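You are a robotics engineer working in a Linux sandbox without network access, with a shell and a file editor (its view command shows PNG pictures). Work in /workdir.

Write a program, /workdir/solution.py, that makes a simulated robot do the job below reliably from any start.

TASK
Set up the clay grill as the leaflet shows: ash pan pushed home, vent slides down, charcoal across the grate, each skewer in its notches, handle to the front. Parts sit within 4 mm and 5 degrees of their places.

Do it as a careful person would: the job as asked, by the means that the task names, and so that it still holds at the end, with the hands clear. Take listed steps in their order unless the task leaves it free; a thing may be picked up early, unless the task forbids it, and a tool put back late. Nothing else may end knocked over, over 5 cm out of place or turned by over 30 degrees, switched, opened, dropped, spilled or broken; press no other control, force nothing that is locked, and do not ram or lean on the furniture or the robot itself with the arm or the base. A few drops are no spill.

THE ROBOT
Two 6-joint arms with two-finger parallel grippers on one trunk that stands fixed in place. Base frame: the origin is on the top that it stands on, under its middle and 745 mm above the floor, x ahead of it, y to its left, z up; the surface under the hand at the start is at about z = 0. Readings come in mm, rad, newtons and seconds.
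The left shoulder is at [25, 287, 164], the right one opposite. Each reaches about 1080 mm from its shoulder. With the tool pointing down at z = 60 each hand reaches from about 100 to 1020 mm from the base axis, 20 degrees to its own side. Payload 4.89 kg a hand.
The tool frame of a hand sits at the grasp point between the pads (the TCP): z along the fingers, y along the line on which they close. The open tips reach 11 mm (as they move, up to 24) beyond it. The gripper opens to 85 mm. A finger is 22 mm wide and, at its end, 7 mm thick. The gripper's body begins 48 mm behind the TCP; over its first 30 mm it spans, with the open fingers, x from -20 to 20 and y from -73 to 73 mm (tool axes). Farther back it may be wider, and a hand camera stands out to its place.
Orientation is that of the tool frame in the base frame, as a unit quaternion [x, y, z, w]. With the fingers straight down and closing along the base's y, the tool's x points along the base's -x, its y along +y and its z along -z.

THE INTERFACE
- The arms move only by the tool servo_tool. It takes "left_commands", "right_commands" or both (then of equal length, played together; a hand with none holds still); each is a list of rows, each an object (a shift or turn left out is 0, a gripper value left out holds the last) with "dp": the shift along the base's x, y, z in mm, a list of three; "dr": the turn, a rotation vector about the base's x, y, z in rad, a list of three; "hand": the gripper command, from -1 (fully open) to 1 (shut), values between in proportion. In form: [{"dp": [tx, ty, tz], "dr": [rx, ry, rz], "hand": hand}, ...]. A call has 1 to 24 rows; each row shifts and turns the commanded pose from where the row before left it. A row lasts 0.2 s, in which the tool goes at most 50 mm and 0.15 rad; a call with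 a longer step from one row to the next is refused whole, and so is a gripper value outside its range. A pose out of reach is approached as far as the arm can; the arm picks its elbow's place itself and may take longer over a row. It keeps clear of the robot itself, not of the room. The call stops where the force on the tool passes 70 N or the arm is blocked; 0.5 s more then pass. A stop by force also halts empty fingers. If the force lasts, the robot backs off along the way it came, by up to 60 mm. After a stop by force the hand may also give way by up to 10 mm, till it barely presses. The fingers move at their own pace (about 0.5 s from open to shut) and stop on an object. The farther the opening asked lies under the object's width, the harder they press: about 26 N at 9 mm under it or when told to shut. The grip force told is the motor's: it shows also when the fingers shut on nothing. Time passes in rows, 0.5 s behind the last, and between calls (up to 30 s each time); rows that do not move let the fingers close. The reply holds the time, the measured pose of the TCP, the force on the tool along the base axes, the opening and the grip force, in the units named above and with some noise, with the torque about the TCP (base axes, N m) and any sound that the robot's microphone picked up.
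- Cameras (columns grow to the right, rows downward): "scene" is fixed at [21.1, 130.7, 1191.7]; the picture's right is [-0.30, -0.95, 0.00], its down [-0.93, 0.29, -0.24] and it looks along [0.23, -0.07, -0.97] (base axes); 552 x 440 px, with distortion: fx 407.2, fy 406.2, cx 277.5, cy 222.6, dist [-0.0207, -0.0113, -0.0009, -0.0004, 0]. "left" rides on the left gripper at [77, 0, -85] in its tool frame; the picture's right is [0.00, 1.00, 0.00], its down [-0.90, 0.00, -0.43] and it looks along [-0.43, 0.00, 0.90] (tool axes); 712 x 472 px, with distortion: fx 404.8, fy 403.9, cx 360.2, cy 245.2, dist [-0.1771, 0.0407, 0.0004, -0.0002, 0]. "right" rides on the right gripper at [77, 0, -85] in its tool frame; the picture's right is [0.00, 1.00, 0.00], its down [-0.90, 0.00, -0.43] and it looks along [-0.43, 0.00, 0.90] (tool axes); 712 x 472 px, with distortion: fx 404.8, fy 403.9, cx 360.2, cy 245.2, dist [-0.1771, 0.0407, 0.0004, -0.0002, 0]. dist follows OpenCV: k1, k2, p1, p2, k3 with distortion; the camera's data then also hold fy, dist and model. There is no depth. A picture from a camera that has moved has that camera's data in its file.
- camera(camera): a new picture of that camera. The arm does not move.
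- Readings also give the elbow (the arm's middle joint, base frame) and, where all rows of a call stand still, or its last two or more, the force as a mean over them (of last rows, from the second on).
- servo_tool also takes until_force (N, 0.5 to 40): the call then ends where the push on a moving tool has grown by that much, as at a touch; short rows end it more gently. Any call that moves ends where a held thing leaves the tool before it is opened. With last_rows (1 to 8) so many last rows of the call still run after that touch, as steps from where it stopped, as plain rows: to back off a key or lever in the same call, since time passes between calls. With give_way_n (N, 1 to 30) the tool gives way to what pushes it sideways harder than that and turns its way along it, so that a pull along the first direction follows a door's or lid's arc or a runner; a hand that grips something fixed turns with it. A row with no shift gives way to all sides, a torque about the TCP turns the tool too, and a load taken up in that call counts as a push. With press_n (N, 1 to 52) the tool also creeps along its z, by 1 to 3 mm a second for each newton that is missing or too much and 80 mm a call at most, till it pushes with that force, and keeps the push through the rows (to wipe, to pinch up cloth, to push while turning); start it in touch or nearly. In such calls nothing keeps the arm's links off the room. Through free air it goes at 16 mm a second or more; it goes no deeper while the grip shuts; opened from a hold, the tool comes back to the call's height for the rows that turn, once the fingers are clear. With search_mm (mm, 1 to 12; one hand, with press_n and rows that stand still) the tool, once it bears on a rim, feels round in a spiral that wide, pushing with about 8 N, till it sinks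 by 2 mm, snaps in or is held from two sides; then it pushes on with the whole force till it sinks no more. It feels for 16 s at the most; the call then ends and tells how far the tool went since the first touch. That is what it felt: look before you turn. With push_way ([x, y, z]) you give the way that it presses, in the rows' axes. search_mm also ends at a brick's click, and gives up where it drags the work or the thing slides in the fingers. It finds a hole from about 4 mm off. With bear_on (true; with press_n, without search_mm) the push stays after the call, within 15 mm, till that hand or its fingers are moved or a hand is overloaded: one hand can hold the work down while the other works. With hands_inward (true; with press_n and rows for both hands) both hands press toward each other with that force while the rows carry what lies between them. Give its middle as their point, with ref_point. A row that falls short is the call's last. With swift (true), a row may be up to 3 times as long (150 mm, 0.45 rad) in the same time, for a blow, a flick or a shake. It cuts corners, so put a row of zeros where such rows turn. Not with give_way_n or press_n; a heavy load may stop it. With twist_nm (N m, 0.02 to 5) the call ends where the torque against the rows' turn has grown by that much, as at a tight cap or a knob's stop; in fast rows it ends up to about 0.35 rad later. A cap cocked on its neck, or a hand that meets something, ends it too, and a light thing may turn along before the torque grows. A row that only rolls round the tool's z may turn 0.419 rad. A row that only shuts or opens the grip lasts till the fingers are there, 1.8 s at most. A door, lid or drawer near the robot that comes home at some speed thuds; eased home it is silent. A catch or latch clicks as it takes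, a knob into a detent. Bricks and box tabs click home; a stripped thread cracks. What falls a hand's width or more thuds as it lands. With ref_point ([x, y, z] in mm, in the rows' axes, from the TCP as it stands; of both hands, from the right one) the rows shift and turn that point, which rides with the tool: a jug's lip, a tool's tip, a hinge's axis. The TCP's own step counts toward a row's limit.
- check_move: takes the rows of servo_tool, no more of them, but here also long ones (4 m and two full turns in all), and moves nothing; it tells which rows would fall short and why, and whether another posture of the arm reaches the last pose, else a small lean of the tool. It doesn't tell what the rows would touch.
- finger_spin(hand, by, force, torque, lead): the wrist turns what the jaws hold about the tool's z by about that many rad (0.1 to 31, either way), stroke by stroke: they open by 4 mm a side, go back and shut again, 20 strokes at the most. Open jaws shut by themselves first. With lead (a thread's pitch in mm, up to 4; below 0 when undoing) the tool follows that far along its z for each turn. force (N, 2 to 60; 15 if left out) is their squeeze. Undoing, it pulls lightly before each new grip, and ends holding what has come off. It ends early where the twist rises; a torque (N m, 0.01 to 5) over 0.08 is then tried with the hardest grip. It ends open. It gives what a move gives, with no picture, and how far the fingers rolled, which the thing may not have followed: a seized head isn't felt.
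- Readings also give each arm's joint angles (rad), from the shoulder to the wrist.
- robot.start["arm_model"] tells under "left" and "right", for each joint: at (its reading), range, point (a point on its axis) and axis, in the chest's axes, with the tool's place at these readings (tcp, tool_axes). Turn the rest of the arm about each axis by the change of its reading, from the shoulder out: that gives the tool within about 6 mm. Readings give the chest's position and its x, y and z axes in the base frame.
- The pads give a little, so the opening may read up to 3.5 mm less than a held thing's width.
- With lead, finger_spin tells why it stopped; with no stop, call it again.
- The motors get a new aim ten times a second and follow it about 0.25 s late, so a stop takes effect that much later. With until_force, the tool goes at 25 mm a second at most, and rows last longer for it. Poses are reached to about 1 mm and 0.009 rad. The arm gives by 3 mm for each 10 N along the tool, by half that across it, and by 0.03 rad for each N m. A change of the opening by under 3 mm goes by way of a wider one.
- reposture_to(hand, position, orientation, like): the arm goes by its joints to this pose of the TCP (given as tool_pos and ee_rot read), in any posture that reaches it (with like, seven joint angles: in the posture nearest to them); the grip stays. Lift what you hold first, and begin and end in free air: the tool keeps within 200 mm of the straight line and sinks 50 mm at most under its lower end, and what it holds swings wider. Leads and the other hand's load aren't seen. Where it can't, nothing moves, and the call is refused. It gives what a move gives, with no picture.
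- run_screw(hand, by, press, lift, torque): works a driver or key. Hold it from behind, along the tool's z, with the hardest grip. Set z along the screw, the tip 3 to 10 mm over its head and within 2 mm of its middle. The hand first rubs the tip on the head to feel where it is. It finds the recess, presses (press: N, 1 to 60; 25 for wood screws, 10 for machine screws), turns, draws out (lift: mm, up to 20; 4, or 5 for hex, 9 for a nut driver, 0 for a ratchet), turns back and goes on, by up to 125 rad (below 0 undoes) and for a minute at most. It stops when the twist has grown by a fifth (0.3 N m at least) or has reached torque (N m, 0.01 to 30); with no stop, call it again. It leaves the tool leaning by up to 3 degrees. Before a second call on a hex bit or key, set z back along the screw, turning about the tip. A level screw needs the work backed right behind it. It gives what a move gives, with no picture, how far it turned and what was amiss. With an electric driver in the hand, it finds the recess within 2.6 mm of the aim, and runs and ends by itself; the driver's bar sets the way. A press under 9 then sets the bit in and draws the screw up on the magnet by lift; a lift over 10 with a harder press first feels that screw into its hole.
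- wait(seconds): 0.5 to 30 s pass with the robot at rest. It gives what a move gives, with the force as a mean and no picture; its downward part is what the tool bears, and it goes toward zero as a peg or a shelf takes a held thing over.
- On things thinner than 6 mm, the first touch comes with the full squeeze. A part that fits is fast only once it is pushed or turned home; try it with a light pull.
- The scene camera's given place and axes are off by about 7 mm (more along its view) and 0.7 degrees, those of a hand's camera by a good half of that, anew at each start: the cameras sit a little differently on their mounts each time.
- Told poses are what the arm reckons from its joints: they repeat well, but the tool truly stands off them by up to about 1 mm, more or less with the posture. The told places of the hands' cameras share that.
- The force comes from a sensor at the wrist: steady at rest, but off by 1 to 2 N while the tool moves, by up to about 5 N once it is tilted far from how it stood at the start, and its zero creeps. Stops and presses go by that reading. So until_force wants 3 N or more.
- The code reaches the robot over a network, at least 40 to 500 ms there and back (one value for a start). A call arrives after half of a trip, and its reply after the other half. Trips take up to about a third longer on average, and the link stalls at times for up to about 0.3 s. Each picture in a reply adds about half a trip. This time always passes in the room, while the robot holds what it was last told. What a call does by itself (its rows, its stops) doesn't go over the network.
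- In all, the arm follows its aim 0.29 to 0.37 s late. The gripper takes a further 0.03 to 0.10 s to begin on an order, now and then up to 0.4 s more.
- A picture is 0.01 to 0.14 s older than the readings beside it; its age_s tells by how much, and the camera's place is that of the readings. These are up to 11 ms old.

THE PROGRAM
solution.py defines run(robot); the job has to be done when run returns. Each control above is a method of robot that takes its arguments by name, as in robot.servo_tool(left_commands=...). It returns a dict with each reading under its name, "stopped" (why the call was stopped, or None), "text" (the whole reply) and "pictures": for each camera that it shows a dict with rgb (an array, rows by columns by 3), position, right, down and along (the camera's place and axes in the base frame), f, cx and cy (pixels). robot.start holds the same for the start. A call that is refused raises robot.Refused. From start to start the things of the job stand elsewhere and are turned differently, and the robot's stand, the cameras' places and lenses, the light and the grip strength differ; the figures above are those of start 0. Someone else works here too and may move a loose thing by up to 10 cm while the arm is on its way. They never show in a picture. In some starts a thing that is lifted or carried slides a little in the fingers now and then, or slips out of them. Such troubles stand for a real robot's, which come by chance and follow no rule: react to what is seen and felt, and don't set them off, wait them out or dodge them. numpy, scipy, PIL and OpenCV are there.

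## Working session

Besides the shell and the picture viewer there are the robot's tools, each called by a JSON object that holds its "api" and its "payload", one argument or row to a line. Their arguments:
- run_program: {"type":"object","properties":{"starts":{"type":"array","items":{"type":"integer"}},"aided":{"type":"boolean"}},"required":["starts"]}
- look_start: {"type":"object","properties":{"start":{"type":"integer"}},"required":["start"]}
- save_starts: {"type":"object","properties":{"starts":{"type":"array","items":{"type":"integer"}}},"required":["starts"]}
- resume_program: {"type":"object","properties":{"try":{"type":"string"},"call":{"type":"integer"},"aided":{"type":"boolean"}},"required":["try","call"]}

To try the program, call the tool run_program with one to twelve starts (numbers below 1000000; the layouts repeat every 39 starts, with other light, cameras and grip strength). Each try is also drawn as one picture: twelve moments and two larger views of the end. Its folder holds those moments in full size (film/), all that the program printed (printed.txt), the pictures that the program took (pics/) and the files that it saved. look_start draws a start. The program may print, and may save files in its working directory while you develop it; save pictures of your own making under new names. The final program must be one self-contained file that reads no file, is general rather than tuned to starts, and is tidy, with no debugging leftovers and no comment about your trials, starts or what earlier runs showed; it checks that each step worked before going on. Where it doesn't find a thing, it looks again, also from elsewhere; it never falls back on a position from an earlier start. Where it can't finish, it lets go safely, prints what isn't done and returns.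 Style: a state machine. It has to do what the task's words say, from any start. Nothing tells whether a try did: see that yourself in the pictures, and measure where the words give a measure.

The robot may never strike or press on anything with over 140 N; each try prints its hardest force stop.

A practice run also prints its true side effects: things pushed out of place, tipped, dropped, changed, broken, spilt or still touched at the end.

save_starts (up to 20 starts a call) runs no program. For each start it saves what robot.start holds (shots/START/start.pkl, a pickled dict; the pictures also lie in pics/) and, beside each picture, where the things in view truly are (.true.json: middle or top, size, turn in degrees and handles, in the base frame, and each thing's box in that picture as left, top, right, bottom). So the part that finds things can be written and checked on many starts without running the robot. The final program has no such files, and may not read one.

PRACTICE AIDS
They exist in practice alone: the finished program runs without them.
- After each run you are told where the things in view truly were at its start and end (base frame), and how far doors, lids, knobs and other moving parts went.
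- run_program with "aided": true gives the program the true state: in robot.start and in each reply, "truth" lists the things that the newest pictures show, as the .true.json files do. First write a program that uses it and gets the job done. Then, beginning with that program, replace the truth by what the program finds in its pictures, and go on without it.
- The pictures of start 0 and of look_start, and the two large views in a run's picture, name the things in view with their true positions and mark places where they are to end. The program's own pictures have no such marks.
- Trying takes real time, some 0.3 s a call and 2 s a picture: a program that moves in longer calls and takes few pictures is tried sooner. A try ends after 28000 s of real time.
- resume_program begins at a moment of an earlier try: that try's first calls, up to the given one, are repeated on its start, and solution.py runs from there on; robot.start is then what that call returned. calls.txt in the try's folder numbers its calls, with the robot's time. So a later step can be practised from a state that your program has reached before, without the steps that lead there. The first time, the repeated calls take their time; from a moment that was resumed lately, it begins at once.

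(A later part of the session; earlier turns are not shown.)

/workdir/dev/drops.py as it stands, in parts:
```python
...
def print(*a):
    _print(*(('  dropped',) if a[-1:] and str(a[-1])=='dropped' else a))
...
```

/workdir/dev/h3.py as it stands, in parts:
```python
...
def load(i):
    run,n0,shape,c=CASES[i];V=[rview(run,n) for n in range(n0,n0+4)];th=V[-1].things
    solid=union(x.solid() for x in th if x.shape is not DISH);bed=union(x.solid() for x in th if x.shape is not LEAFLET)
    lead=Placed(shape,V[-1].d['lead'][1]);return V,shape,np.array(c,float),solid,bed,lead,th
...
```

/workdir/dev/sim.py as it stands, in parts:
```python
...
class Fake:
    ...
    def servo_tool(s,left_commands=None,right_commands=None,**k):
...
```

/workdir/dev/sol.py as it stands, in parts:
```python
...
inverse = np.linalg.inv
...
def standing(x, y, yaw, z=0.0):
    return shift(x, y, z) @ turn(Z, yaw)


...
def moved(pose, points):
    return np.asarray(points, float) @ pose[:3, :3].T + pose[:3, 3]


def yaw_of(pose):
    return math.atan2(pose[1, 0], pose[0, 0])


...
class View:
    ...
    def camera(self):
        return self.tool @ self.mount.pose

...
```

```bash
cd /workdir; cat dev/debug.py; cat dev/fin.py; cd dev; python3 fin.py ../runs/039_* | cut -c1-220
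```

```text
# ---- development hooks
import pickle, time as _time
np.set_printoptions(precision=1, suppress=True, linewidth=170)
import builtins
def print(*a):
    with open('log.txt','a') as f: builtins.print(*a,file=f)
    if str(a[0])[:4] in('Setb','Not ','The ','Ther','call','Move','DROP'): builtins.print(*[str(x)[:90] for x in a])
_N={'clay grill':GRILL,'ash pan':PAN,'fire grate':GRATE,'charcoal log':LOG,'rim frame':FRAME,'notched bar':BAR,'vent slide':SLIDE,'dumpling skewer':DUMPLING,'leek skewer':LEEK,'meatball skewer':MEATBALL,'square dish':DISH,'leaflet':LEAFLET}
_D=dict(job=None,state='',n=0,calls=0,t=0.0,truth=[])
def _true(shape,pose):
    c=moved(pose,np.array(shape.solid.edges()).reshape(-1,3));mid=(np.array(shape.solid.edges()).reshape(-1,3));mid=moved(pose,(mid.min(0)+mid.max(0))/2)
    T=[t for t in _D['truth'] if _N.get(t['name']) is shape]
    if not T: return ''
    t=min(T,key=lambda t:np.linalg.norm(mid-t['centre']))
    dy=(yaw_of(pose)/DEG-t['yaw']+180/len(shape.turns))%(360/len(shape.turns))-180/len(shape.turns)
    return f"vs truth {mid-t['centre']} yaw {dy:.1f} tilt {math.degrees(math.acos(min(1,pose[2,2]))):.1f}/{t['tilt']}"
def _where(r,h):
    j=_D['job']
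    try:
        T=shift(*r[h+'_tool_pos']);T[:3,:3]=Rotation.from_quat(r[h+'_ee_rot']).as_matrix()
        d,r2=difference(j.plan.goal.place,inverse(j.shop.base(j.plan.goal))@T@j.plan.hand.load.pose);return f'{d} {r2/DEG}'
    except Exception: return ''
_seen=[]
def _watch():
    j=_D['job'];first=not _seen
    for t in _D['truth']:
        if t['name'] in _N and not any(n==t['name'] and np.linalg.norm(np.subtract(c,t['centre']))<3.5 for n,c in _seen):
            _seen.append((t['name'],t['centre']))
            if sum(n==t['name'] for n,c in _seen)>{'charcoal log':3,'vent slide':2,'notched bar':2}.get(t['name'],1) and not(j.plan and j.plan.thing.shape is _N[t['name']] and _D['state'] in('align','verify')):
                print('   MOVED',_D['state'],t['name'],t['centre'],t['yaw'],'tilt',t['tilt'])
class _Robot:
    def __init__(s,r): s.r=r;s.start=r.start;s.Refused=r.Refused
    def __getattr__(s,k):
        f=getattr(s.r,k)
        def g(**a):
            r=f(**a);_D['calls']+=1;_D['t']=r.get('time',_D['t'])
            if k=='camera': _D['truth']=r.get('truth') or [];_D['pic']=r['pictures'][a['camera']];_watch()
            elif r.get('stopped') or 'sound' in r['text'].lower():
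                h='left' if 'left_commands' in a else 'right'
                print('      stop:',(r.get('stopped') or '').replace('the force on the tool changed by as much as was asked; the commanded pose now lies on the row\'s line, as far along as the tool got','touch'),np.array(r[h+'_wrist_force']),'at',_where(r,h),[l for l in r['text'].split('\n') if 'sound' in l.lower()])
            return r
        return g
_look=Workshop.look
def _look2(shop,hand):
    v=_look(shop,hand);_D['n']+=1;v.n=_D['n']
    pic=dict(_D['pic']);pic['rgb']=cv2.imencode('.png',pic['rgb'])[1]
    idx=lambda t:(t.shape.name,t.pose.copy(),t.held)
    pickle.dump(dict(pic=pic,hand=hand.name,tool=hand.pose,gap=hand.gap,mount=hand.mount.pose,arms=(v.arms.poses,v.arms.halves),truth=_D['truth'],state=_D['state'],
        joints={h.name:h.joints for h in shop.hands},seated={k:shop.things.index(t) for k,t in shop.seated.items()},lead=_D.get('lead'),things=[idx(t) for t in shop.things+[h.load for h in shop.hands if h.load]]),open(f'v{v.n:03}.pkl','wb'))
    return v
Workshop.look=_look2
_depth=[0]
def _logged(f):
    def g(views,thing,solid,spread,*a):
        before=thing.pose.copy();_depth[0]+=1;s=f(views,thing,solid,spread,*a);_depth[0]-=1
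        if not _depth[0] and _D['state'] not in('find_parts','sweep') and not _D.get('quiet') and thing.shape is not PADS:
            d,r=difference(before,thing.pose);P=views[-1].tool@thing.pose if thing.held else thing.pose
            print(f"    fit v{[v.n for v in views]} {thing.shape.name}{' held' if thing.held else ''} s={s.share:.2f} last={np.array(support(views[-1:],thing,solid)).round(2).tolist()} d={d} r={r/DEG}",_true(thing.shape,P))
        return s
    return g
locate=_logged(locate);refit=_logged(refit)
def _wrap(name):
    f=getattr(Job,name)
    def g(job):
        known=[id(t) for t in job.shop.things];_D['state']=name;t0=_time.process_time();r=f(job);p=job.plan
        if name=='choose' and r==job.approach:
            z=p.grip.tool[:3,2];print(f"[{_D['calls']} t={_D['t']:.0f}] PLAN {p.thing.shape.name} at {p.thing.pose[:3,3]} -> {p.goal.name or p.goal.place[:2,3]} {p.hand.name} lean {math.degrees(math.acos(-z[2])):.0f} x {p.grip.tool[:3,0]} open {p.grip.opening} cost {p.cost:.1f} cpu {_time.process_time()-t0:.1f}")
        if name=='grip': print('    gap',p.hand.gap,p.hand.squeeze)
        if name=='seat' and r==job.release:
            B=job.shop.base(p.goal);d,r2=difference(p.goal.place,inverse(B)@p.hand.pose@p.hand.load.pose);print('    seated off',d,r2/DEG,'squeeze',p.hand.squeeze,'tries',job.tries)
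        if name=='seat' and r!=job.release: print('    not seated, try',job.tries)
        if name=='verify' and p.goal.name:
            d,r2=difference(p.goal.place,inverse(job.shop.grill.pose)@p.thing.pose);print('    VERIFY',p.goal.name,d,r2/DEG)
        if name in('inspect','sweep','make_room','review','sight_grill','second_look'): print(f"[{_D['calls']} t={_D['t']:.0f}] {name} up to v{_D['n']}",[f'{t.shape.name} {_true(t.shape,t.pose)}' for t in job.shop.things if id(t) not in known],[s.name for s in job.missing()])
        if name in('find_parts','inspect'): print('   found',[(t.shape.name[:6],*t.pose[:2,3].round().astype(int).tolist(),round(yaw_of(t.pose)/DEG)) for t in job.shop.things if id(t) not in known],f'cpu {_time.process_time()-t0:.1f}')
        return r
    setattr(Job,name,g)
for _n in 'survey find_grill calibrate find_front find_parts inspect sweep make_room sight_grill free_hand choose approach grip carry align seat release verify recover let_go review second_look finish'.split():
    if hasattr(Job,_n): _wrap(_n)
def _quiet(name):
    f=getattr(Job,name)
    def g(*a):
        _D['quiet']=1
        try: return f(*a)
        finally: _D['quiet']=0
    setattr(Job,name,g)
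_quiet('hunt');_quiet('search')
_lose=Job.lose
def _lose2(job,t): _D['lead']=(t.shape.name,t.pose.copy());_lose(job,t)
Job.lose=_lose2
def run(robot):
    _D['job']=Job(_Robot(robot));_D['job'].run();print('calls',_D['calls'],'pics',_D['n'],'time',_D['t'],'cpu',_time.process_time())
"""true final errors (grill frame) from the last pictures' truth: fin.py run.."""
from rlib import *
def final(run):
    fs=sorted(glob.glob(f'../runs/{run}/v*.pkl'))[-3:];best=max((pickle.load(open(f,'rb'))['truth'] for f in fs[::-1]),key=lambda T:sum(t['name'] in NAMES and t['centre'][2]>35 for t in T))
    T=[Placed(NAMES[t['name']],true_pose(t)) for t in best if t['name'] in NAMES];g=[t for t in T if t.shape is GRILL][0]
    v=rview(run,int(fs[-1][-7:-4]));G=standing(*g.pose[:2,3],yaw_of(v.things[0].pose));out={}
    for q in GOALS:
        c=[t for t in T if t.shape is q.shape];P=G@q.place
        if not c: continue
        t=min(c,key=lambda t:apart(t.pose,P)[0]);d=moved(inverse(G),t.pose[:3,3])-q.place[:3,3]
        out[q.name]=(d[0],d[1],wrapped(2*(yaw_of(t.pose)-yaw_of(P)))/2/DEG)
    return out
if __name__=='__main__':
    A={}
    for run in sys.argv[1:]:
        run=run.split('/')[-1];o=final(run)
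        print(run,' '.join(f'{k[:6]}({x:.1f},{y:.1f},{a:.0f})' for k,(x,y,a) in o.items() if 'log' in k or math.hypot(x,y)>2.3 or abs(a)>2.5))
        for k,v in o.items(): A.setdefault(k,[]).append(v)
    for k,v in A.items(): v=np.array(v);print(k.ljust(17),'mean',v.mean(0).round(1),'sd',v.std(0).round(1),'max',np.hypot(v[:,0],v[:,1]).max().round(1))
039_start116 left l(1.0,1.0,-0) right (2.0,-0.0,-1) middle(2.0,-0.0,1)
039_start78 left l(-0.6,-0.7,-1) right (0.6,0.7,0) middle(-1.0,-0.1,0)
039_start79 left l(-3.3,0.2,-0) right (-0.8,0.5,1) middle(-0.1,1.0,-0)
039_start81 left l(-0.1,-0.3,1) right (-1.9,0.4,-0) middle(-1.0,0.0,1)
039_start82 left l(-2.1,0.5,0) right (0.1,-0.4,0) middle(2.1,1.9,0)
039_start83 left l(-1.0,0.9,-2) right (-0.0,0.1,-2) middle(2.0,0.0,0) dumpli(-0.0,2.4,0) meatba(1.0,2.6,0)
039_start84 left l(-3.0,-0.8,-0) right (1.0,0.8,-0) middle(1.0,1.0,-0)
039_start85 left l(-2.0,0.7,-1) right (2.0,0.3,0) middle(0.0,0.0,0)
039_start86 left l(-0.0,1.6,0) right (-2.0,1.4,1) middle(-0.0,1.0,-2)
039_start87 left l(-1.0,-0.1,1) right (1.0,1.1,1) middle(1.0,1.0,-1)
039_start88 left l(-2.7,1.9,-0) right (-0.6,0.8,1) middle(1.1,-0.9,1)
039_start89 left l(-4.0,1.1,1) right (1.0,-0.1,-0) middle(-0.0,-1.0,-1)
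ash pan           mean [-0.  -0.5  0.1] sd [0.7 0.4 0.3] max 1.7
right vent slide  mean [0.4 0.4 0.1] sd [0.2 0.6 0.3] max 1.9
left vent slide   mean [-0.5  0.3  0.1] sd [0.3 0.7 0.3] max 1.9
grate             mean [-0.1  0.3  0.1] sd [0.5 0.5 0.3] max 1.0
left log          mean [-1.6  0.5 -0.1] sd [1.5 0.8 0.7] max 4.2
right log         mean [0.2 0.5 0.1] sd [1.3 0.5 0.8] max 2.5
middle log        mean [ 0.6  0.3 -0.1] sd [1.1 0.8 0.8] max 2.8
rim frame         mean [ 0.3  0.4 -0. ] sd [0.6 0.7 0.2] max 1.4
back bar          mean [ 0.2  0.3 -0.1] sd [0.6 1.  0.2] max 2.0
front bar         mean [ 0.5  0.5 -0.1] sd [0.6 1.1 0.3] max 2.2
dumpling skewer   mean [ 0.5  0.5 -0. ] sd [0.7 1.1 0.3] max 2.4
leek skewer       mean [ 0.3 -0.4 -0. ] sd [0.5 0.4 0.2] max 1.1
meatball skewer   mean [ 0.3  0.3 -0. ] sd [0.6 1.1 0.2] max 2.8
```

```bash
cd /workdir/dev; cat rlib.py | head -40; cat > lg.py <<'E'
"""trace true log x (grill frame) over looks: lg.py run.."""
from rlib import *
for run in sys.argv[1:]:
    run=run.split('/')[-1];print(run);last=None
    for f in sorted(glob.glob(f'../runs/{run}/v*.pkl')):
        d=pickle.load(open(f,'rb'));T=d['truth']
        g=[t for t in T if t['name']=='clay grill']
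        if not g or not d['things']: continue
        G=standing(*g[0]['centre'][:2],yaw_of(d['things'][0][1]))
        L=sorted([tuple(moved(inverse(G),np.array(t['centre'],float)).round(1))+(t['tilt'],) for t in T if t['name']=='charcoal log'])
        L=[l for l in L if abs(l[0])<110 and abs(l[1])<40 and l[2]<100]
        key=[(round(l[0]),round(l[1])) for l in L]
        if L and key!=last: print('  ',f[-8:-4],d['state'],len(d['seated']),g[0]['centre'][:2],' '.join(f'({l[0]:.1f},{l[1]:.1f},{l[2]:.0f})' for l in L))
        last=key
E
export OMP_NUM_THREADS=1 OPENBLAS_NUM_THREADS=1; python3 lg.py ../runs/039_start{89,79,84,88}; grep -n -A12 'PLAN log' ../runs/039_start89/log.txt | cut -c1-200 | grep -v 'fit v' | head -40
```

```text
from vlib import *
SH={s.name:s for s in NAMES.values()}
def rview(run,n):
    f=glob.glob(f'/workdir/runs/{run}/v{n:03}.pkl')[0];d=pickle.load(open(f,'rb'))
    pic=dict(d['pic']);pic['rgb']=cv2.imdecode(pic['rgb'],1)
    v=View(pic,d['tool'][:3,3],Placed(None,d['mount']),d['gap'],Solid(*d['arms']));v.d=d;v.hand=d['hand'];v.n=n
    v.things=[Placed(SH[a],b,c) for a,b,c in d['things']]
    v.truth=[Placed(NAMES[t['name']],true_pose(t)) for t in d['truth'] if t['name'] in NAMES]
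    return v
def montage(ims,cols,out='/workdir/dev/a.png'):
    while len(ims)%cols: ims.append(np.zeros_like(ims[0]))
    cv2.imwrite(out,np.vstack([np.hstack(ims[i:i+cols]) for i in range(0,len(ims),cols)]))
if __name__=='__main__':
    run=sys.argv[1];mode=sys.argv[2];ns=list(map(int,sys.argv[3:]));ims=[]
    for n in ns:
        v=rview(run,n);im=overlay(v,[t for t in {'t':v.truth,'b':v.things,'n':[]}[mode] if t.shape is not LEAFLET],1.0 if len(ns)<7 else 0.7)
        cv2.putText(im,f"{n} {v.d['state']} {v.hand}",(5,20),0,0.6,(0,255,255),2);ims.append(im)
    montage(ims,1 if len(ns)==1 else 2 if len(ns)<7 else 3)
def survey_views(run,upto=14):
    V=[rview(run,n) for n in range(1,upto+1)];M={}
    for n in range(upto+1,60):
        d=pickle.load(open(f'/workdir/runs/{run}/v{n:03}.pkl','rb'));M.setdefault(d['hand'],Placed(None,d['mount']))
        if len(M)==2: break
    for v in V: v.mount=M.get(v.hand,v.mount)
    return V
039_start89
   v045 verify 4 [460.0, 30.0] (-67.0,1.0,82)
   v050 verify 5 [460.0, 30.0] (-72.0,1.1,82) (65.0,-1.0,82)
   v055 verify 6 [460.0, 30.0] (-70.0,1.1,82) (-0.0,-1.0,82) (67.0,-0.0,82)
039_start79
   v038 verify 4 [467.0, 40.0] (-65.3,0.6,82)
   v040 approach 5 [467.0, 40.0] (-65.3,0.5,82)
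   v043 verify 5 [467.0, 40.0] (-70.3,0.2,82) (64.2,0.3,82)
   v048 verify 6 [467.0, 40.0] (-69.3,0.3,82) (-0.1,1.0,82) (65.2,0.4,82)
   v063 verify 9 [467.0, 40.0] (-69.3,0.1,82) (-0.1,1.0,82) (65.2,0.6,82)
   v065 approach 10 [467.0, 40.0] (-69.3,0.1,82) (-0.1,1.0,82) (65.2,0.5,82)
039_start84
   v045 verify 4 [410.0, -70.0] (-68.0,-0.9,82)
   v057 verify 5 [410.0, -70.0] (-70.0,-0.9,82) (66.0,-0.1,82)
   v065 verify 6 [410.0, -70.0] (-69.0,-0.9,82) (1.0,1.0,82) (67.0,0.9,82)
   v067 approach 7 [410.0, -70.0] (-69.0,-0.9,82) (67.0,0.9,82)
   v069 align 7 [410.0, -70.0] (-69.0,-0.9,82) (1.0,1.0,82) (67.0,0.9,82)
   v084 approach 9 [410.0, -70.0] (-69.0,-1.0,82) (67.0,1.0,82)
   v086 align 9 [410.0, -70.0] (-69.0,-1.0,82) (1.0,1.0,82) (67.0,1.0,82)
   v089 approach 10 [410.0, -70.0] (-69.0,-0.8,82) (67.0,0.8,82)
   v091 sight_grill 10 [410.0, -70.0] (-69.0,-0.8,82) (1.0,1.0,82) (67.0,0.8,82)
   v092 approach 10 [410.0, -70.0] (-69.0,-0.8,82) (67.0,0.8,82)
   v094 align 10 [410.0, -70.0] (-69.0,-0.8,82) (1.0,1.0,82) (67.0,0.8,82)
   v097 approach 11 [410.0, -70.0] (-69.0,-0.8,82) (67.0,0.8,82)
   v099 align 11 [410.0, -70.0] (-69.0,-0.8,82) (1.0,1.0,82) (67.0,0.8,82)
   v102 approach 12 [410.0, -70.0] (-69.0,-0.8,82) (67.0,0.8,82)
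   v104 align 12 [410.0, -70.0] (-69.0,-0.8,82) (1.0,1.0,82) (67.0,0.8,82)
039_start88
   v038 verify 4 [490.0, 5.0] (-65.6,1.3,82)
   v050 verify 5 [490.0, 5.0] (-68.7,1.9,82) (64.4,0.6,82)
   v055 verify 6 [490.0, 5.0] (-68.7,1.8,82) (1.1,-0.9,82) (65.4,0.8,82)
47:[141 t=356] PLAN log at [ 221.2 -114.    17.8] -> left log left lean 0 x [-0. -1. -0.] open 63 cost 4.8 cpu 2.5
49-   MOVED approach charcoal log [142.0, -96.0, 18.0] 70.0 tilt 0
51-Setback: the log is not where it was seen
53-[152 t=382] sight_grill up to v37 [] ['log']
--
62:[162 t=405] PLAN log at [140.6 -97.3  17.8] -> left log right lean 0 x [-0. -1. -0.] open 63 cost 4.9 cpu 2.2
65-    gap 40.8 35.6
68-    seated off [1.  0.  2.5] [ 0.3  3.4 -0.2] squeeze 35.2 tries 0
71-    VERIFY left log [-1.2  1.   0.3] [ 0.2  0.  -0.3]
72:[187 t=463] PLAN log at [ 265.  -263.5   17.6] -> right log right lean 0 x [ 0.  1. -0.] open 63 cost 5.1 cpu 1.3
75-    gap 40.8 35.6
78-    seated off [-1.2 -0.1  2.3] [-0.2 -3.1 -0.1] squeeze 35.9 tries 0
81-    VERIFY right log [-1. -1.  0.] [-0.2 -0.1 -0.2]
82:[210 t=510] PLAN log at [ 194.3 -381.1   17.8] -> middle log right lean 30 x [0.  0.9 0.5] open 63 cost 7.1 cpu 0.3
85-    gap 40.8 36.0
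88-      stop: stopped in row 12 (right hand): touch [ 0.3 -0.5  2.1] at [-0.3 -0.6  0.6] [-0.1  0.  -0.1] []
89-    seated off [-0.3 -0.6  0.6] [-0.1  0.  -0.1] squeeze 35.7 tries 0
92-    VERIFY middle log [-0.1 -0.7  0.5] [-0.   0.1 -0.7]
93-[232 t=554] PLAN rim frame at [389.6 449.3   0. ] -> rim frame left lean 0 x [-1.  0. -0.] open 44 cost 5.4 cpu 0.2
```

```bash
cd /workdir/dev; cat > lg2.py <<'E'
from rlib import *
run=sys.argv[1]
for n in range(int(sys.argv[2]),int(sys.argv[3])+1):
    d=pickle.load(open(f'../runs/{run}/v{n:03}.pkl','rb'));T=d['truth']
    print(n,d['state'],d['hand'],[(t['name'][:5],t['centre'],t['yaw'],t['tilt']) for t in T if t['name'] in('charcoal log','fire grate') and t['centre'][2]>40])
E
python3 lg2.py 039_start89 43 57; python3 lg2.py 039_start79 36 49; sed -n 62,92p ../runs/039_start89/log.txt | cut -c1-200
```

```text
43 approach right [('fire ', [461.0, 30.0, 69.0], 90.0, 0)]
44 align right [('fire ', [461.0, 30.0, 69.0], 90.0, 0), ('charc', [462.0, 94.0, 153.0], 90.0, 8)]
45 verify right [('fire ', [461.0, 28.0, 69.0], 90.0, 0), ('charc', [461.0, 97.0, 82.0], 90.0, 0)]
46 verify right [('fire ', [461.0, 28.0, 69.0], 90.0, 0), ('charc', [461.0, 97.0, 82.0], 90.0, 0)]
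47 approach right [('fire ', [461.0, 28.0, 69.0], 90.0, 0), ('charc', [461.0, 97.0, 82.0], 90.0, 0)]
48 approach right [('fire ', [461.0, 28.0, 69.0], 90.0, 0), ('charc', [461.0, 97.0, 82.0], 90.0, 0)]
49 align right [('fire ', [461.0, 28.0, 69.0], 90.0, 0), ('charc', [461.0, 97.0, 82.0], 90.0, 0), ('charc', [458.0, -35.0, 153.0], 90.0, 4)]
50 verify right [('fire ', [461.0, 32.0, 69.0], 90.0, 0), ('charc', [461.0, 102.0, 82.0], 91.0, 0), ('charc', [459.0, -35.0, 82.0], 90.0, 0)]
51 verify right [('fire ', [461.0, 32.0, 69.0], 90.0, 0), ('charc', [461.0, 102.0, 82.0], 91.0, 0), ('charc', [459.0, -35.0, 82.0], 90.0, 0)]
52 approach right [('fire ', [461.0, 32.0, 69.0], 90.0, 0), ('charc', [461.0, 102.0, 82.0], 91.0, 0), ('charc', [459.0, -35.0, 82.0], 90.0, 0)]
53 approach right [('fire ', [461.0, 32.0, 69.0], 90.0, 0), ('charc', [461.0, 102.0, 82.0], 91.0, 0), ('charc', [459.0, -35.0, 82.0], 90.0, 0)]
54 align right [('fire ', [461.0, 32.0, 69.0], 90.0, 0), ('charc', [461.0, 102.0, 82.0], 91.0, 0), ('charc', [459.0, -35.0, 82.0], 90.0, 0), ('charc', [459.0, 30.0, 152.0], 89.0, 0)]
55 verify right [('fire ', [461.0, 30.0, 69.0], 90.0, 0), ('charc', [461.0, 100.0, 82.0], 91.0, 0), ('charc', [460.0, -37.0, 82.0], 90.0, 0), ('charc', [459.0, 30.0, 82.0], 89.0, 0)]
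56 verify right [('fire ', [461.0, 30.0, 69.0], 90.0, 0), ('charc', [461.0, 100.0, 82.0], 91.0, 0), ('charc', [460.0, -37.0, 82.0], 90.0, 0), ('charc', [459.0, 30.0, 82.0], 89.0, 0)]
57 approach left [('fire ', [461.0, 30.0, 69.0], 90.0, 0), ('charc', [461.0, 100.0, 82.0], 91.0, 0), ('charc', [460.0, -37.0, 82.0], 90.0, 0), ('charc', [459.0, 30.0, 82.0], 89.0, 0)]
36 approach left [('fire ', [468.0, 39.0, 69.0], -95.0, 0)]
37 align left [('fire ', [468.0, 39.0, 69.0], -95.0, 0), ('charc', [473.0, 105.0, 151.0], -95.0, 3)]
38 verify left [('fire ', [467.0, 38.0, 69.0], -95.0, 0), ('charc', [473.0, 105.0, 82.0], -95.0, 0)]
39 verify left [('fire ', [467.0, 38.0, 69.0], -95.0, 0), ('charc', [473.0, 105.0, 82.0], -95.0, 0)]
40 approach right [('fire ', [467.0, 38.0, 69.0], -95.0, 0), ('charc', [473.0, 105.0, 82.0], -95.0, 0)]
41 approach right [('fire ', [467.0, 38.0, 69.0], -95.0, 0), ('charc', [473.0, 105.0, 82.0], -95.0, 0)]
42 align right [('fire ', [467.0, 38.0, 69.0], -95.0, 0), ('charc', [463.0, -24.0, 153.0], -94.0, 3), ('charc', [473.0, 105.0, 82.0], -95.0, 0)]
43 verify right [('fire ', [468.0, 42.0, 69.0], -95.0, 0), ('charc', [462.0, -24.0, 82.0], -94.0, 0), ('charc', [473.0, 110.0, 82.0], -95.0, 0)]
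44 verify right [('fire ', [468.0, 42.0, 69.0], -95.0, 0), ('charc', [462.0, -24.0, 82.0], -94.0, 0), ('charc', [473.0, 110.0, 82.0], -95.0, 0)]
45 approach right [('fire ', [468.0, 42.0, 69.0], -95.0, 0), ('charc', [462.0, -24.0, 82.0], -94.0, 0), ('charc', [473.0, 110.0, 82.0], -95.0, 0)]
46 approach right [('fire ', [468.0, 42.0, 69.0], -95.0, 0), ('charc', [462.0, -24.0, 82.0], -94.0, 0), ('charc', [473.0, 110.0, 82.0], -95.0, 0)]
47 align right [('fire ', [468.0, 42.0, 69.0], -95.0, 0), ('charc', [462.0, -24.0, 82.0], -94.0, 0), ('charc', [473.0, 110.0, 82.0], -95.0, 0), ('charc', [467.0, 40.0, 152.0], 85.0, 0)]
48 verify right [('fire ', [468.0, 40.0, 69.0], -95.0, 0), ('charc', [462.0, -25.0, 82.0], -94.0, 0), ('charc', [473.0, 109.0, 82.0], -95.0, 0), ('charc', [468.0, 40.0, 82.0], 85.0, 0)]
49 verify right [('fire ', [468.0, 40.0, 69.0], -95.0, 0), ('charc', [462.0, -25.0, 82.0], -94.0, 0), ('charc', [473.0, 109.0, 82.0], -95.0, 0), ('charc', [468.0, 40.0, 82.0], 85.0, 0)]
[162 t=405] PLAN log at [140.6 -97.3  17.8] -> left log right lean 0 x [-0. -1. -0.] open 63 cost 4.9 cpu 2.2
    fit v[42] log s=0.98 last=[0.98, 82.66] d=[ 0.9  1.1 -0.9] r=[0. 0. 0.] vs truth [-0.5 -0.2 -1.1] yaw 0.1 tilt 0.0/0
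    fit v[42, 43] log s=0.99 last=[0.98, 87.48] d=[-0.2  0.3  0.1] r=[ 0.  0. -0.] vs truth [-0.7  0.1 -1. ] yaw 0.1 tilt 0.0/0
    gap 40.8 35.6
    fit v[44] log held s=0.90 last=[0.9, 61.7] d=[ 0.3 -0.2 -0.7] r=[ 0.1  0.  -0. ] vs truth [-0.4  0.4 -0.6] yaw -0.0 tilt 3.4/8
    fit v[44] grill s=0.99 last=[0.99, 105.17] d=[-0.5  0.8 -0.2] r=[0. 0. 0.] vs truth [ 0.4 -0.   4.9] yaw 0.0 tilt 0.0/0
    seated off [1.  0.  2.5] [ 0.3  3.4 -0.2] squeeze 35.2 tries 0
    fit v[45, 46] grill s=1.00 last=[0.99, 212.06] d=[-0.7  0.2 -0.6] r=[0. 0. 0.] vs truth [-0.3  0.2  4.4] yaw 0.1 tilt 0.0/0
    fit v[45, 46] log s=0.91 last=[0.96, 58.16] d=[ 1.   1.2 -0.2] r=[ 0.  -0.2 -0.3] vs truth [-0.3  0.4 -0.4] yaw -0.3 tilt 0.2/0
    VERIFY left log [-1.2  1.   0.3] [ 0.2  0.  -0.3]
[187 t=463] PLAN log at [ 265.  -263.5   17.6] -> right log right lean 0 x [ 0.  1. -0.] open 63 cost 5.1 cpu 1.3
    fit v[47] log s=0.97 last=[0.97, 78.86] d=[ 0.9  1.5 -0.6] r=[ 0.   0.  -0.1] vs truth [ 0.8  0.  -1.1] yaw 0.1 tilt 0.0/0
    fit v[47, 48] log s=0.99 last=[0.98, 83.9] d=[ 0.2  0.1 -0.1] r=[ 0.  0. -0.] vs truth [ 1.1  0.1 -1.1] yaw 0.1 tilt 0.0/0
    gap 40.8 35.6
    fit v[49] log held s=0.73 last=[0.73, 61.37] d=[ 0.   0.1 -0.1] r=[0.1 0.6 0. ] vs truth [ 1.2  0.6 -0.9] yaw 0.1 tilt 3.5/4
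    fit v[49] grill s=0.99 last=[0.99, 104.11] d=[ 0.5 -0.  -0.4] r=[ 0.  0. -0.] vs truth [0.2 0.2 4.7] yaw 0.0 tilt 0.0/0
    seated off [-1.2 -0.1  2.3] [-0.2 -3.1 -0.1] squeeze 35.9 tries 0
    fit v[50, 51] grill s=0.99 last=[0.98, 212.31] d=[ 0.1 -0.1 -0.5] r=[0. 0. 0.] vs truth [0.3 0.1 4.6] yaw 0.1 tilt 0.0/0
    fit v[50, 51] log s=0.92 last=[0.96, 58.43] d=[-1.   1.  -0.4] r=[-0.1  0.2 -0.2] vs truth [ 0.4  0.  -0.6] yaw -0.1 tilt 0.2/0
    VERIFY right log [-1. -1.  0.] [-0.2 -0.1 -0.2]
[210 t=510] PLAN log at [ 194.3 -381.1   17.8] -> middle log right lean 30 x [0.  0.9 0.5] open 63 cost 7.1 cpu 0.3
    fit v[52] log s=0.97 last=[0.97, 75.72] d=[ 0.3  0.8 -0.2] r=[ 0.   0.  -0.2] vs truth [-0.4  0.7 -0.4] yaw -0.1 tilt 0.0/0
    fit v[52, 53] log s=0.98 last=[0.97, 81.43] d=[ 0.6  0.  -0.3] r=[ 0.  0. -0.] vs truth [ 0.2  0.7 -0.7] yaw -0.1 tilt 0.0/0
    gap 40.8 36.0
    fit v[54] log held s=0.84 last=[0.84, 42.25] d=[-0.   0.  -0.4] r=[-0.  -0.4  0.5] vs truth [ 0.8  0.6 -0. ] yaw 0.5 tilt 0.4/0
    fit v[54] grill s=0.99 last=[0.99, 187.83] d=[ 0.3  0.2 -0.4] r=[ 0.  0. -0.] vs truth [0.6 0.3 4.7] yaw 0.0 tilt 0.0/0
      stop: stopped in row 12 (right hand): touch [ 0.3 -0.5  2.1] at [-0.3 -0.6  0.6] [-0.1  0.  -0.1] []
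    seated off [-0.3 -0.6  0.6] [-0.1  0.  -0.1] squeeze 35.7 tries 0
    fit v[55, 56] grill s=0.99 last=[0.99, 280.66] d=[-0.1 -0.4 -0.1] r=[0. 0. 0.] vs truth [ 0.5 -0.1  5. ] yaw 0.1 tilt 0.0/0
    fit v[55, 56] log s=0.98 last=[0.96, 60.42] d=[-0.7  0.1  0.1] r=[ 0.1  0.  -0.7] vs truth [ 0.8  0.1 -0.1] yaw 0.3 tilt 0.1/0
    VERIFY middle log [-0.1 -0.7  0.5] [-0.   0.1 -0.7]
```

```bash
cd /workdir/dev; sed -n 1,192p src/20_shapes.py | grep -n -i -B1 -A9 'GRATE\b\|^LOG\|^GRILL' | head -110
```

```text
137-
138:def make_grate():
139-    plate, ribs = box(105, 48, (0, 6)), doubled(box((31, 35), 25, (6, 22)))
140-    slots = union(box((x - 2.6, x + 2.6), 33.5, (0, 6)) for x in (-88, -66, -44, -16, 0, 16, 44, 66, 88))
141:    return Shape("grate", plate + ribs, (6, 3, [("iron", 1, plate)]), tops(slots), symmetry=2)
142-
143-
144-def make_log():
145-    solid = union(box(10.3, 42, 17.8).at(turn(Y, i * math.pi / 3)) for i in range(3))
146-    ends = [[(20.6 * math.cos(a), y, 20.6 * math.sin(a)) for a in np.arange(6) * math.pi / 3] for y in (-42, 42)]
147-    edges = marks([*loop(ends[0]), *loop(ends[1]), *zip(*ends)], 3, outline_only=True)
148-    look = 20, 3, [("black", 1, box(20, 42, 1))]
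149-    return Shape("log", solid, look, outline=0, extra=[edges], height=17.8, symmetry=2)
150-
--
184-
185:GRILL, LEAFLET, DISH, PAN, SLIDE = make_grill(), make_leaflet(), make_dish(), make_pan(), make_slide()
186:GRATE, LOG, FRAME, BAR = make_grate(), make_log(), make_frame(), make_bar()
187-DUMPLING = make_skewer("dumpling", "white", 13, True)
188-LEEK = make_skewer("leek", "green", 11, False)
189-MEATBALL = make_skewer("meatball", "brown", 13, True)
190-SKEWERS = DUMPLING, LEEK, MEATBALL
191-STEEL_LUMP = Shape("steel lump", box(13, 13, (0, 26)), (15, 3, [("steel", 1, box(13, 13, 1))]), symmetry=4)
192-SEAL = np.array([41, -67.5, 79])
```

```bash
cd /workdir; cat dev/src/40_hand.py; sed -n 176,190p runs/039_start89/calls.txt | cut -c1-260
```

```text
# ------------------------------------------------------------------------------ moving a hand

MARGIN = 18.0


class Setback(Exception):
    """A step has not gone as planned; the job may still go on."""


class Hand:
    """One arm with its gripper and its camera."""

    def __init__(self, robot, name):
        self.robot, self.name = robot, name
        self.arm = Linkage(robot.start, name)
        self.mount = Placed(None, CAMERA_MOUNT)
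        self.load, self.held_gap = None, 0.0
        self.read(robot.start)
        self.aim = self.pose

    def read(self, reply):
        self.pose = shift(*reply[self.name + "_tool_pos"])
        self.pose[:3, :3] = Rotation.from_quat(reply[self.name + "_ee_rot"]).as_matrix()
        self.joints = joint_angles(reply, self.name)
        self.gap = reply[self.name + "_finger_gap"]
        self.squeeze = reply[self.name + "_grasp_force"]

    def send(self, rows, **options):
        reply = self.robot.servo_tool(**{self.name + "_commands": rows}, **options)
        self.read(reply)
        return reply["stopped"]

    def follow(self, path, step=40.0, spin=0.12, **options):
        """Goes through the poses. Returns why it stopped short of the last, or None."""
        poses = [self.aim]
        for goal in path:
            start = poses[-1]
            distance, angle = apart(start, goal)
            count = max(1, math.ceil(distance / step), math.ceil(angle / spin))
            poses += [between(start, goal, (i + 1) / count) for i in range(count)]
        for first in range(0, len(poses) - 1, 24):
            part = poses[first:first + 25]
            steps = [difference(*pair) for pair in zip(part, part[1:])]
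            stop = self.send([{"dp": dp.tolist(), "dr": dr.tolist()} for dp, dr in steps], **options)
            distance, angle = apart(self.pose, part[-1])
            if stop or distance > 6 or angle > 0.06:
                self.aim = self.pose
                return stop or "the arm fell short"
            self.aim = part[-1]
        return None

    def move(self, path, **options):
        """Goes through the poses, where nothing should be in the way."""
        stop = self.follow(path, **options)
        if stop:
            raise Setback(f"the {self.name} hand stopped on its way: {stop}")
        step, spin = difference(self.aim, self.pose)
        aim = turn(spin * (np.abs(spin) > 0.009), 1) @ self.aim
        aim[:3, 3] = self.aim[:3, 3] + step * (np.abs(step) > 1.0)
        self.aim = aim

    def feel_to(self, path, step, target):
        """Goes through the poses slowly, and no farther than to a touch."""
        stop = self.follow(path, step=step, until_force=7)
        if stop and apart(self.pose, path[-1])[0] > 3:
            raise Setback(f"the {self.name} hand stopped before {target}: {stop}")

    def set_gap(self, gap):
        self.send([{"hand": float(np.clip(1 - 2 * gap / FULL_GAP, -1, 1))}])

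    def pinch(self, width):
        """Closes the fingers on soft food, just so far that they hold it without a dent."""
        for gap in width - np.arange(0.8, 3.4, 0.5):
            self.set_gap(gap + 6)
            self.set_gap(gap)
            if self.squeeze > 2.4:
                break

    def is_at(self, joints):
        return np.abs(joints - self.joints).max() < 0.1

    def holds(self):
        """Whether the fingers press on something between them."""
        return self.gap > 1 and self.squeeze > 0.6

    def balls(self, joints):
        hand = moved_balls(self.arm.tool(joints), bulk_of(hand_balls(FULL_GAP)))
        return np.vstack(self.arm.balls(joints) + [hand])


class Space:
    """What an arm has to keep clear of: the things in the room, the other arm and itself."""

    def __init__(self, arm, solid, other, gaps, load=None):
        self.arm, self.solid, self.other, self.load = arm, solid, other, load
        self.hand = np.vstack([hand_balls(gap) for gap in gaps])

    def clearance(self, tool):
        """The free room in mm at a tool pose. The robot won't come as near to itself as to things."""
        joints = self.arm.solve(tool)
        if joints is None:
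            return -math.inf
        shoulder, upper, fore, wrist = self.arm.balls(joints)
        hand = moved_balls(tool, self.hand)
        bulk, links, root = bulk_of(hand), np.r_[upper, fore, wrist], np.r_[shoulder, upper]
        own = [ball_gap(bulk, upper) - 38, ball_gap(bulk, shoulder) - 20, ball_gap(wrist, root) - 36]
        if self.other is not None:
            own.append(ball_gap(np.r_[links, bulk], self.other) - 45)
            root = np.r_[root, self.other]
        free = [2 * min(own) + 2, 400 * self.arm.slack(joints), self.solid.gap(hand), self.solid.gap(links) - 10]
        if self.load is not None:
            load = moved_balls(tool, self.load)
            free += [self.solid.gap(load), ball_gap(load, root) - 5]
        return min(free)

    def least(self, poses, floor=0.0):
        """The least free room at some tool poses; it stops at the first that is under a floor."""
        room = math.inf
        for pose in poses:
            room = min(room, self.clearance(pose))
            if room < floor:
                break
        return room

    def passes(self, path, margin):
        """Whether the arm can follow the poses in one posture, and with that much room."""
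        joints = [self.arm.solve(pose) for pose in path]
        if any(angles is None for angles in joints) or np.abs(np.diff(joints, axis=0)).max() > 0.7:
            return False
        return self.least(path[::-4] + path, margin) >= margin

    def route(self, start, end):
        """A clear way between two tool poses, as a list of legs, or None."""
        return self.low_route(start, end) or self.winding_route(start, end)

    def low_route(self, start, end):
        """The lowest clear way that goes up, round the arm's column and down."""
        base = self.arm.base
        tight = [min(self.clearance(pose) - 1, 6) for pose in (start, end)]
        for rise, radius in itertools.product((None, 0, 25, 60, 110, 180), (0, 340, 420)):
            height = -math.inf if rise is None else max(start[2, 3], end[2, 3]) + rise
            ends = [raised(pose, base, height, radius) for pose in (start, end)]
            legs = [straight(start, ends[0]), straight(ends[1], end)]
            if not all(len(leg) == 1 or self.passes(leg, room) for leg, room in zip(legs, tight)):
                continue
            for middle in swings(base, *ends):
                if self.passes(middle, MARGIN):
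                    return [leg[1:] for leg in (legs[0], middle, legs[1]) if len(leg) > 1]
        return None

    def winding_route(self, start, end):
        """A way where two trees of joint moves meet, grown at random from its two ends."""
        ends = [self.arm.solve(pose) for pose in (start, end)]
        if any(joints is None for joints in ends):
            return None
        rooms = [min(self.clearance(pose) - 1, 6) for pose in (start, end)]

        def free(joints):
            need = min(MARGIN, *(room + 50 * stride(joints, own) for room, own in zip(rooms, ends)))
            return self.clearance(self.arm.tool(joints)) >= need

        def advance(tree, aim):
            way = min(tree, key=lambda way: stride(way[-1], aim))
            steps = list(itertools.takewhile(free, joint_line(way[-1], aim)))
            tree += [way + [joints] for joints in steps[::-6]]
            return way + steps[-1:]

        random = np.random.default_rng(0)
        trees = [[ends[0]]], [[ends[1]]]
        for attempt in range(300):
            side, aim = attempt % 2, ends[0] + random.random() * (ends[1] - ends[0])
            aim += random.normal((0, -0.2, -0.1, -0.3, 0, 0), (0.5, 0.25, 0.35, 0.2, 0.2, 1.2))
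            aim[3] = aim[1] + aim[2] + random.normal(0, 0.3)
            first = advance(trees[side], aim)
            second = advance(trees[1 - side], first[-1])
            if stride(first[-1], second[-1]) < 1e-6:
                way = (first + second[-2::-1])[::1 - 2 * side]
                legs = []
                while len(way) > 1:
                    skip = next((i for i in range(len(way) - 1, 1, -1)
                                 if all(map(free, joint_line(way[0], way[i])))), 1)
                    legs.append([self.arm.tool(joints) for joints in joint_line(way[0], way[skip])])
                    way = way[skip:]
                return legs + [[end]]
        return None


def stride(first, second):
    """How far apart two sets of joint angles are, with the wrist counting less."""
    return float(np.linalg.norm((first - second) * (1, 1, 0.8, 0.45, 0.35, 0.3)))


def joint_line(start, end):
    return np.linspace(start, end, math.ceil(stride(start, end) / 0.033) + 1)[1:]


def raised(pose, base, height, radius):
    """A pose brought up to a height and out to a distance from the arm's column."""
    out = pose[:2, 3] - base[:2]
    out = unit(out) * max(0.0, radius - np.linalg.norm(out))
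    return shift(*out, max(0.0, height - pose[2, 3])) @ pose


def straight(start, end, step=20.0):
    count = math.ceil(apart(start, end)[0] / step - 1e-6)
    return [start] + [between(start, end, (i + 1) / count) for i in range(count)]


def stepwise(poses, step):
    """Poses at most a step apart on the way through some others."""
    return poses[:1] + [pose for pair in zip(poses, poses[1:]) for pose in straight(*pair, step)[1:]]


def twist_of(tool):
    x, y, z, w = Rotation.from_matrix((tool @ DOWN)[:3, :3]).as_quat()
    return wrapped(2 * math.atan2(z, w))


def swings(base, start, end):
    """Ways round the arm's column, with the tool turning either way; a level load stays level."""
    polar = np.array([(math.hypot(*out[:2]), math.atan2(out[1], out[0]), out[2])
                      for out in (start[:3, 3] - base, end[:3, 3] - base)])
    twists = twist_of(start), twist_of(end)
    leans = [turn(Z, -twist) @ pose for twist, pose in zip(twists, (start, end))]
    reach, heading, height = polar[1] - polar[0]
    length = math.hypot(reach, heading * polar[:, 0].max(), height)
    short = wrapped(twists[1] - twists[0])
    for spin in (short, short - math.copysign(2 * math.pi, short)):
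        count = max(1, math.ceil(length / 28), math.ceil((abs(spin) + apart(*leans)[1]) / 0.115))
        path = []
        for share in np.linspace(0, 1, count + 1):
            far, way, high = polar[0] + share * (polar[1] - polar[0])
            pose = turn(Z, twists[0] + share * spin) @ between(*leans, share)
            pose[:3, 3] = base + (far * math.cos(way), far * math.sin(way), high)
            path.append(pose)
        yield path
176 443.9 s servo_tool
177 444.5 s camera
178 446.2 s servo_tool
179 450.6 s servo_tool
180 453.3 s servo_tool
181 454.9 s servo_tool
182 456.8 s servo_tool
183 458.2 s servo_tool
184 460.0 s servo_tool
185 460.4 s camera
186 462.9 s servo_tool
187 463.4 s camera
188 466.7 s servo_tool
189 472.6 s servo_tool
190 474.3 s servo_tool
```

```bash
cd /workdir; cat > solution.py <<'E'
import numpy as np
def show(robot,tag):
    r=robot.camera(camera='right')
    print(tag,r['right_finger_gap'],np.round(r['right_tool_pos'],1),r['right_wrist_force'],[(t['name'][:5],t['centre'],t['tilt']) for t in r['truth'] if t['name'] in('charcoal log','fire grate') and t['centre'][2]>40])
def gap(robot,g):
    r=robot.servo_tool(right_commands=[{'hand':1-2*g/85}]);return r
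def run(robot):
    show(robot,'seated')
    for g in (44,48,44.5):
        gap(robot,g);show(robot,f'gap {g}')
E
sed -n 1,60p dev/src/30_arm.py
```

```text
# -------------------------------------------------------------------------- the robot's body

FULL_GAP = 85.0
DOWN = turn(Y, math.pi)
LINK_BEADS = block_diag(*(np.linspace((1, 0), (0, 1), count) for count in (4, 4, 14, 4, 12, 5, 4, 4)))


def tip_reach(gap):
    """How far the finger tips stand beyond the grasp point; they swing on a link."""
    return math.sqrt(57.15 ** 2 - ((gap - 10) / 2) ** 2) - 32.95


def finger_joints(gap):
    """The finger tip's reach, and the ends of one finger's outer and inner link."""
    half, tip = gap / 2, tip_reach(gap)
    outer = np.array([[0, half + 24, tip - 45], [0, 56 + 0.1 * gap, -60 - 0.32 * gap]])
    inner = np.array([[0, half + 8, tip - 44], [0, 13, -70]])
    return tip, outer, inner


def finger_pads(gap):
    tip = tip_reach(gap)
    return doubled(box(11, (gap / 2, gap / 2 + 7), (tip - 37.5, tip)))


def finger_mounts(gap):
    """What carries the pads, as the hand's own camera has it in the way."""
    tip, outer, inner = finger_joints(gap)
    back = box(7.5, (gap / 2 + 7, gap / 2 + 13.5), (tip - 40, tip - 4))
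    knuckle = box(14, (gap / 2, gap / 2 + 32), (tip - 56, tip - 37))
    return doubled(back + knuckle + beam(*outer, 14, 8) + beam(*inner, 19.5, 7))


@functools.lru_cache(maxsize=200)
def hand_balls(gap):
    """The gripper and its camera, in the tool frame."""
    tip, outer, inner = finger_joints(gap)
    half = gap / 2
    finger = [beads([x, half + 3.5, tip - 3.5], [x, half + 3.5, tip - 34], 3.5, 6)
              for x in (-7.5, -2.5, 2.5, 7.5)]
    for side in (-1, 1):
        finger += [beads([4 * side, half + 9, tip - 11], [4 * side, half + 9, tip - 36], 4, 4),
                   beads(*(outer + 7 * side * X), 8, 5), beads(*(inner + 12 * side * X), 8, 4)]
    finger = np.vstack(finger)
    collar = [(26 * math.cos(a), 26 * math.sin(a), -114, 12) for a in np.arange(8) * math.pi / 4]
    body = [(0, 0, -68, 20), (0, 22, -85, 21), (0, -22, -85, 21), (0, 0, -138, 38),
            (81, 0, -98, 20), (52, 0, -117, 10), (-43, 0, -93, 16), (-43, 0, -110, 16)]
    return np.vstack([finger, finger * [1, -1, 1, 1], collar, body])


def bulk_of(balls):
    """A hand's balls without those of the finger pads."""
    return balls[balls[:, 3] > 5]


class Linkage:
    """Kinematics of one arm, with its elbow up and its wrist pointing outward."""

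    def __init__(self, start, name):
        model = start["arm_model"][name]
```

{"api": "resume_program", "payload": {
  "try": "039_start89",
  "call": 180,
  "aided": true
}}

```text
start 89: the program crashed; ended at 454 s after 1 calls; force stops 0; side effects: kg log0 is still touched; kg grate is still touched; picture: runs/040_start89/film.png
truly, at the start (base frame, mm): clay grill middle [460.0, 30.0, 58.0], turned -90.0 degrees; ash pan middle [271.0, 80.0, 15.0], turned 161.0 degrees; fire grate middle [195.0, 327.0, 11.0], turned -88.0 degrees; charcoal log middle [222.0, -113.0, 18.0], turned 70.0 degrees; charcoal log middle [265.0, -262.0, 18.0], turned 119.0 degrees; charcoal log middle [195.0, -381.0, 18.0], turned 150.0 degrees; vent slide middle [331.0, -123.0, 22.0], turned -69.0 degrees; vent slide middle [459.0, -172.0, 22.0], turned 152.0 degrees; rim frame middle [391.0, 450.0, 13.0], turned -108.0 degrees; notched bar middle [568.0, 260.0, 8.0], turned 84.0 degrees; notched bar middle [605.0, -108.0, 8.0], turned -114.0 degrees; dumpling skewer middle [425.0, -315.0, 18.0], turned -90.0 degrees; leek skewer middle [425.0, -367.0, 16.0], turned -90.0 degrees; meatball skewer middle [425.0, -263.0, 18.0], turned -90.0 degrees; leaflet middle [699.0, 280.0, 133.0], turned -90.0 degrees; square dish middle [427.0, -315.0, 6.0], turned -90.0 degrees
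truly, at the end (base frame, mm): clay grill middle [460.0, 30.0, 58.0], turned -90.0 degrees; ash pan middle [435.0, 29.0, 41.0], turned -90.0 degrees; fire grate middle [461.0, 30.0, 69.0], turned 90.0 degrees; charcoal log middle [461.0, 95.0, 85.0], turned 90.0 degrees; vent slide middle [460.0, 171.0, 52.0], turned 90.0 degrees; vent slide middle [460.0, -111.0, 52.0], turned -90.0 degrees; rim frame middle [391.0, 450.0, 13.0], turned -108.0 degrees; notched bar middle [568.0, 260.0, 8.0], turned 84.0 degrees; notched bar middle [605.0, -108.0, 8.0], turned -114.0 degrees; dumpling skewer middle [425.0, -315.0, 18.0], turned -90.0 degrees; leek skewer middle [425.0, -367.0, 16.0], turned -90.0 degrees; meatball skewer middle [425.0, -263.0, 18.0], turned -90.0 degrees; leaflet middle [699.0, 280.0, 133.0], turned -90.0 degrees; square dish middle [427.0, -315.0, 6.0], turned -90.0 degrees
Traceback (most recent call last):
  File "solution.py", line 8, in run
    show(robot,'seated')
    ~~~~^^^^^^^^^^^^^^^^
  File "solution.py", line 4, in show
    print(tag,r['right_finger_gap'],np.round(r['right_tool_pos'],1),r['right_wrist_force'],[(t['name'][:5],t['centre'],t['tilt']) for t in r['truth'] if t['name'] in('charcoal log','fire grate') and t['centre'][2]>40])
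              ~^^^^^^^^^^^^^^^^^^^^
KeyError: 'right_finger_gap'
```

```bash
cd /workdir; cat > solution.py <<'E'
import numpy as np
def show(robot,r,tag):
    c=robot.camera(camera='right')
    print(tag,r['right_finger_gap'],np.round(r['right_tool_pos'],1),r['right_wrist_force'],[(t['name'][:5],t['centre'],t['tilt']) for t in c['truth'] if t['name'] in('charcoal log','fire grate') and t['centre'][2]>40])
def gap(robot,g):
    r=robot.servo_tool(right_commands=[{'hand':1-2*g/85}]);return r
def run(robot):
    show(robot,robot.start,'seated')
    for g in (44,):
        show(robot,gap(robot,g),f'gap {g}')
    for i in range(3):
        show(robot,robot.servo_tool(right_commands=[{'dp':[0,-0.18,3]}]),'up')
E
```

```text
(no output)
```

{"api": "resume_program", "payload": {
  "try": "039_start89",
  "call": 180,
  "aided": true
}}

```text
start 89: the program ran to its end; ended at 462 s after 9 calls; force stops 0; side effects: none; picture: runs/041_start89/film.png
truly, at the start (base frame, mm): clay grill middle [460.0, 30.0, 58.0], turned -90.0 degrees; ash pan middle [271.0, 80.0, 15.0], turned 161.0 degrees; fire grate middle [195.0, 327.0, 11.0], turned -88.0 degrees; charcoal log middle [222.0, -113.0, 18.0], turned 70.0 degrees; charcoal log middle [265.0, -262.0, 18.0], turned 119.0 degrees; charcoal log middle [195.0, -381.0, 18.0], turned 150.0 degrees; vent slide middle [331.0, -123.0, 22.0], turned -69.0 degrees; vent slide middle [459.0, -172.0, 22.0], turned 152.0 degrees; rim frame middle [391.0, 450.0, 13.0], turned -108.0 degrees; notched bar middle [568.0, 260.0, 8.0], turned 84.0 degrees; notched bar middle [605.0, -108.0, 8.0], turned -114.0 degrees; dumpling skewer middle [425.0, -315.0, 18.0], turned -90.0 degrees; leek skewer middle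 [425.0, -367.0, 16.0], turned -90.0 degrees; meatball skewer middle [425.0, -263.0, 18.0], turned -90.0 degrees; leaflet middle [699.0, 280.0, 133.0], turned -90.0 degrees; square dish middle [427.0, -315.0, 6.0], turned -90.0 degrees
truly, at the end (base frame, mm): clay grill middle [460.0, 30.0, 58.0], turned -90.0 degrees; ash pan middle [435.0, 29.0, 41.0], turned -90.0 degrees; fire grate middle [461.0, 28.0, 69.0], turned 90.0 degrees; charcoal log middle [461.0, 96.0, 82.0], turned 90.0 degrees; vent slide middle [460.0, 171.0, 52.0], turned 90.0 degrees; rim frame middle [391.0, 450.0, 13.0], turned -108.0 degrees; notched bar middle [568.0, 260.0, 8.0], turned 84.0 degrees; notched bar middle [605.0, -108.0, 8.0], turned -114.0 degrees; dumpling skewer middle [425.0, -315.0, 18.0], turned -90.0 degrees; leek skewer middle [425.0, -367.0, 16.0], turned -90.0 degrees; meatball skewer middle [425.0, -263.0, 18.0], turned -90.0 degrees; leaflet middle [699.0, 280.0, 133.0], turned -90.0 degrees; square dish middle [427.0, -315.0, 6.0], turned -90.0 degrees
seated 40.5 [459.9  94.   98.2] [1.1, -0.7, -0.3] [('fire ', [461.0, 30.0, 69.0], 0), ('charc', [461.0, 95.0, 85.0], 8)]
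gap 44 44.4 [459.9  93.9  98.2] [1.3, -0.7, 0.3] [('fire ', [461.0, 28.0, 69.0], 0), ('charc', [461.0, 96.0, 82.0], 0)]
up 44.4 [459.9  94.2 101.5] [1.6, 0.1, -0.3] [('fire ', [461.0, 28.0, 69.0], 0), ('charc', [461.0, 96.0, 82.0], 0)]
up 44.4 [460.2  94.2 104.2] [1.0, -0.3, -1.1] [('fire ', [461.0, 28.0, 69.0], 0), ('charc', [461.0, 96.0, 82.0], 0)]
up 44.4 [460.7  93.  107.4] [0.3, 0.3, 0.0] [('fire ', [461.0, 28.0, 69.0], 0), ('charc', [461.0, 96.0, 82.0], 0)]
```

```bash
cd /workdir; cat > solution.py <<'E'
import numpy as np
def show(robot,r,tag):
    c=robot.camera(camera='right')
    print(tag,r['right_finger_gap'],np.round(r['right_tool_pos'],1),r['right_wrist_force'],[(t['name'][:5],t['centre'],t['tilt']) for t in c['truth'] if t['name'] in('charcoal log','fire grate') and t['centre'][2]>40])
def gap(robot,g):
    r=robot.servo_tool(right_commands=[{'hand':1-2*g/85}]);return r
def mv(robot,*d):
    show(robot,robot.servo_tool(right_commands=[{'dp':list(d)}]),f'move {d}')
def run(robot):
    mv(robot,0,3,0.5)
    for g in (44,):
        show(robot,gap(robot,g),f'gap {g}')
    for i in range(5):
        mv(robot,0,-1,0)
E
```

```text
(no output)
```

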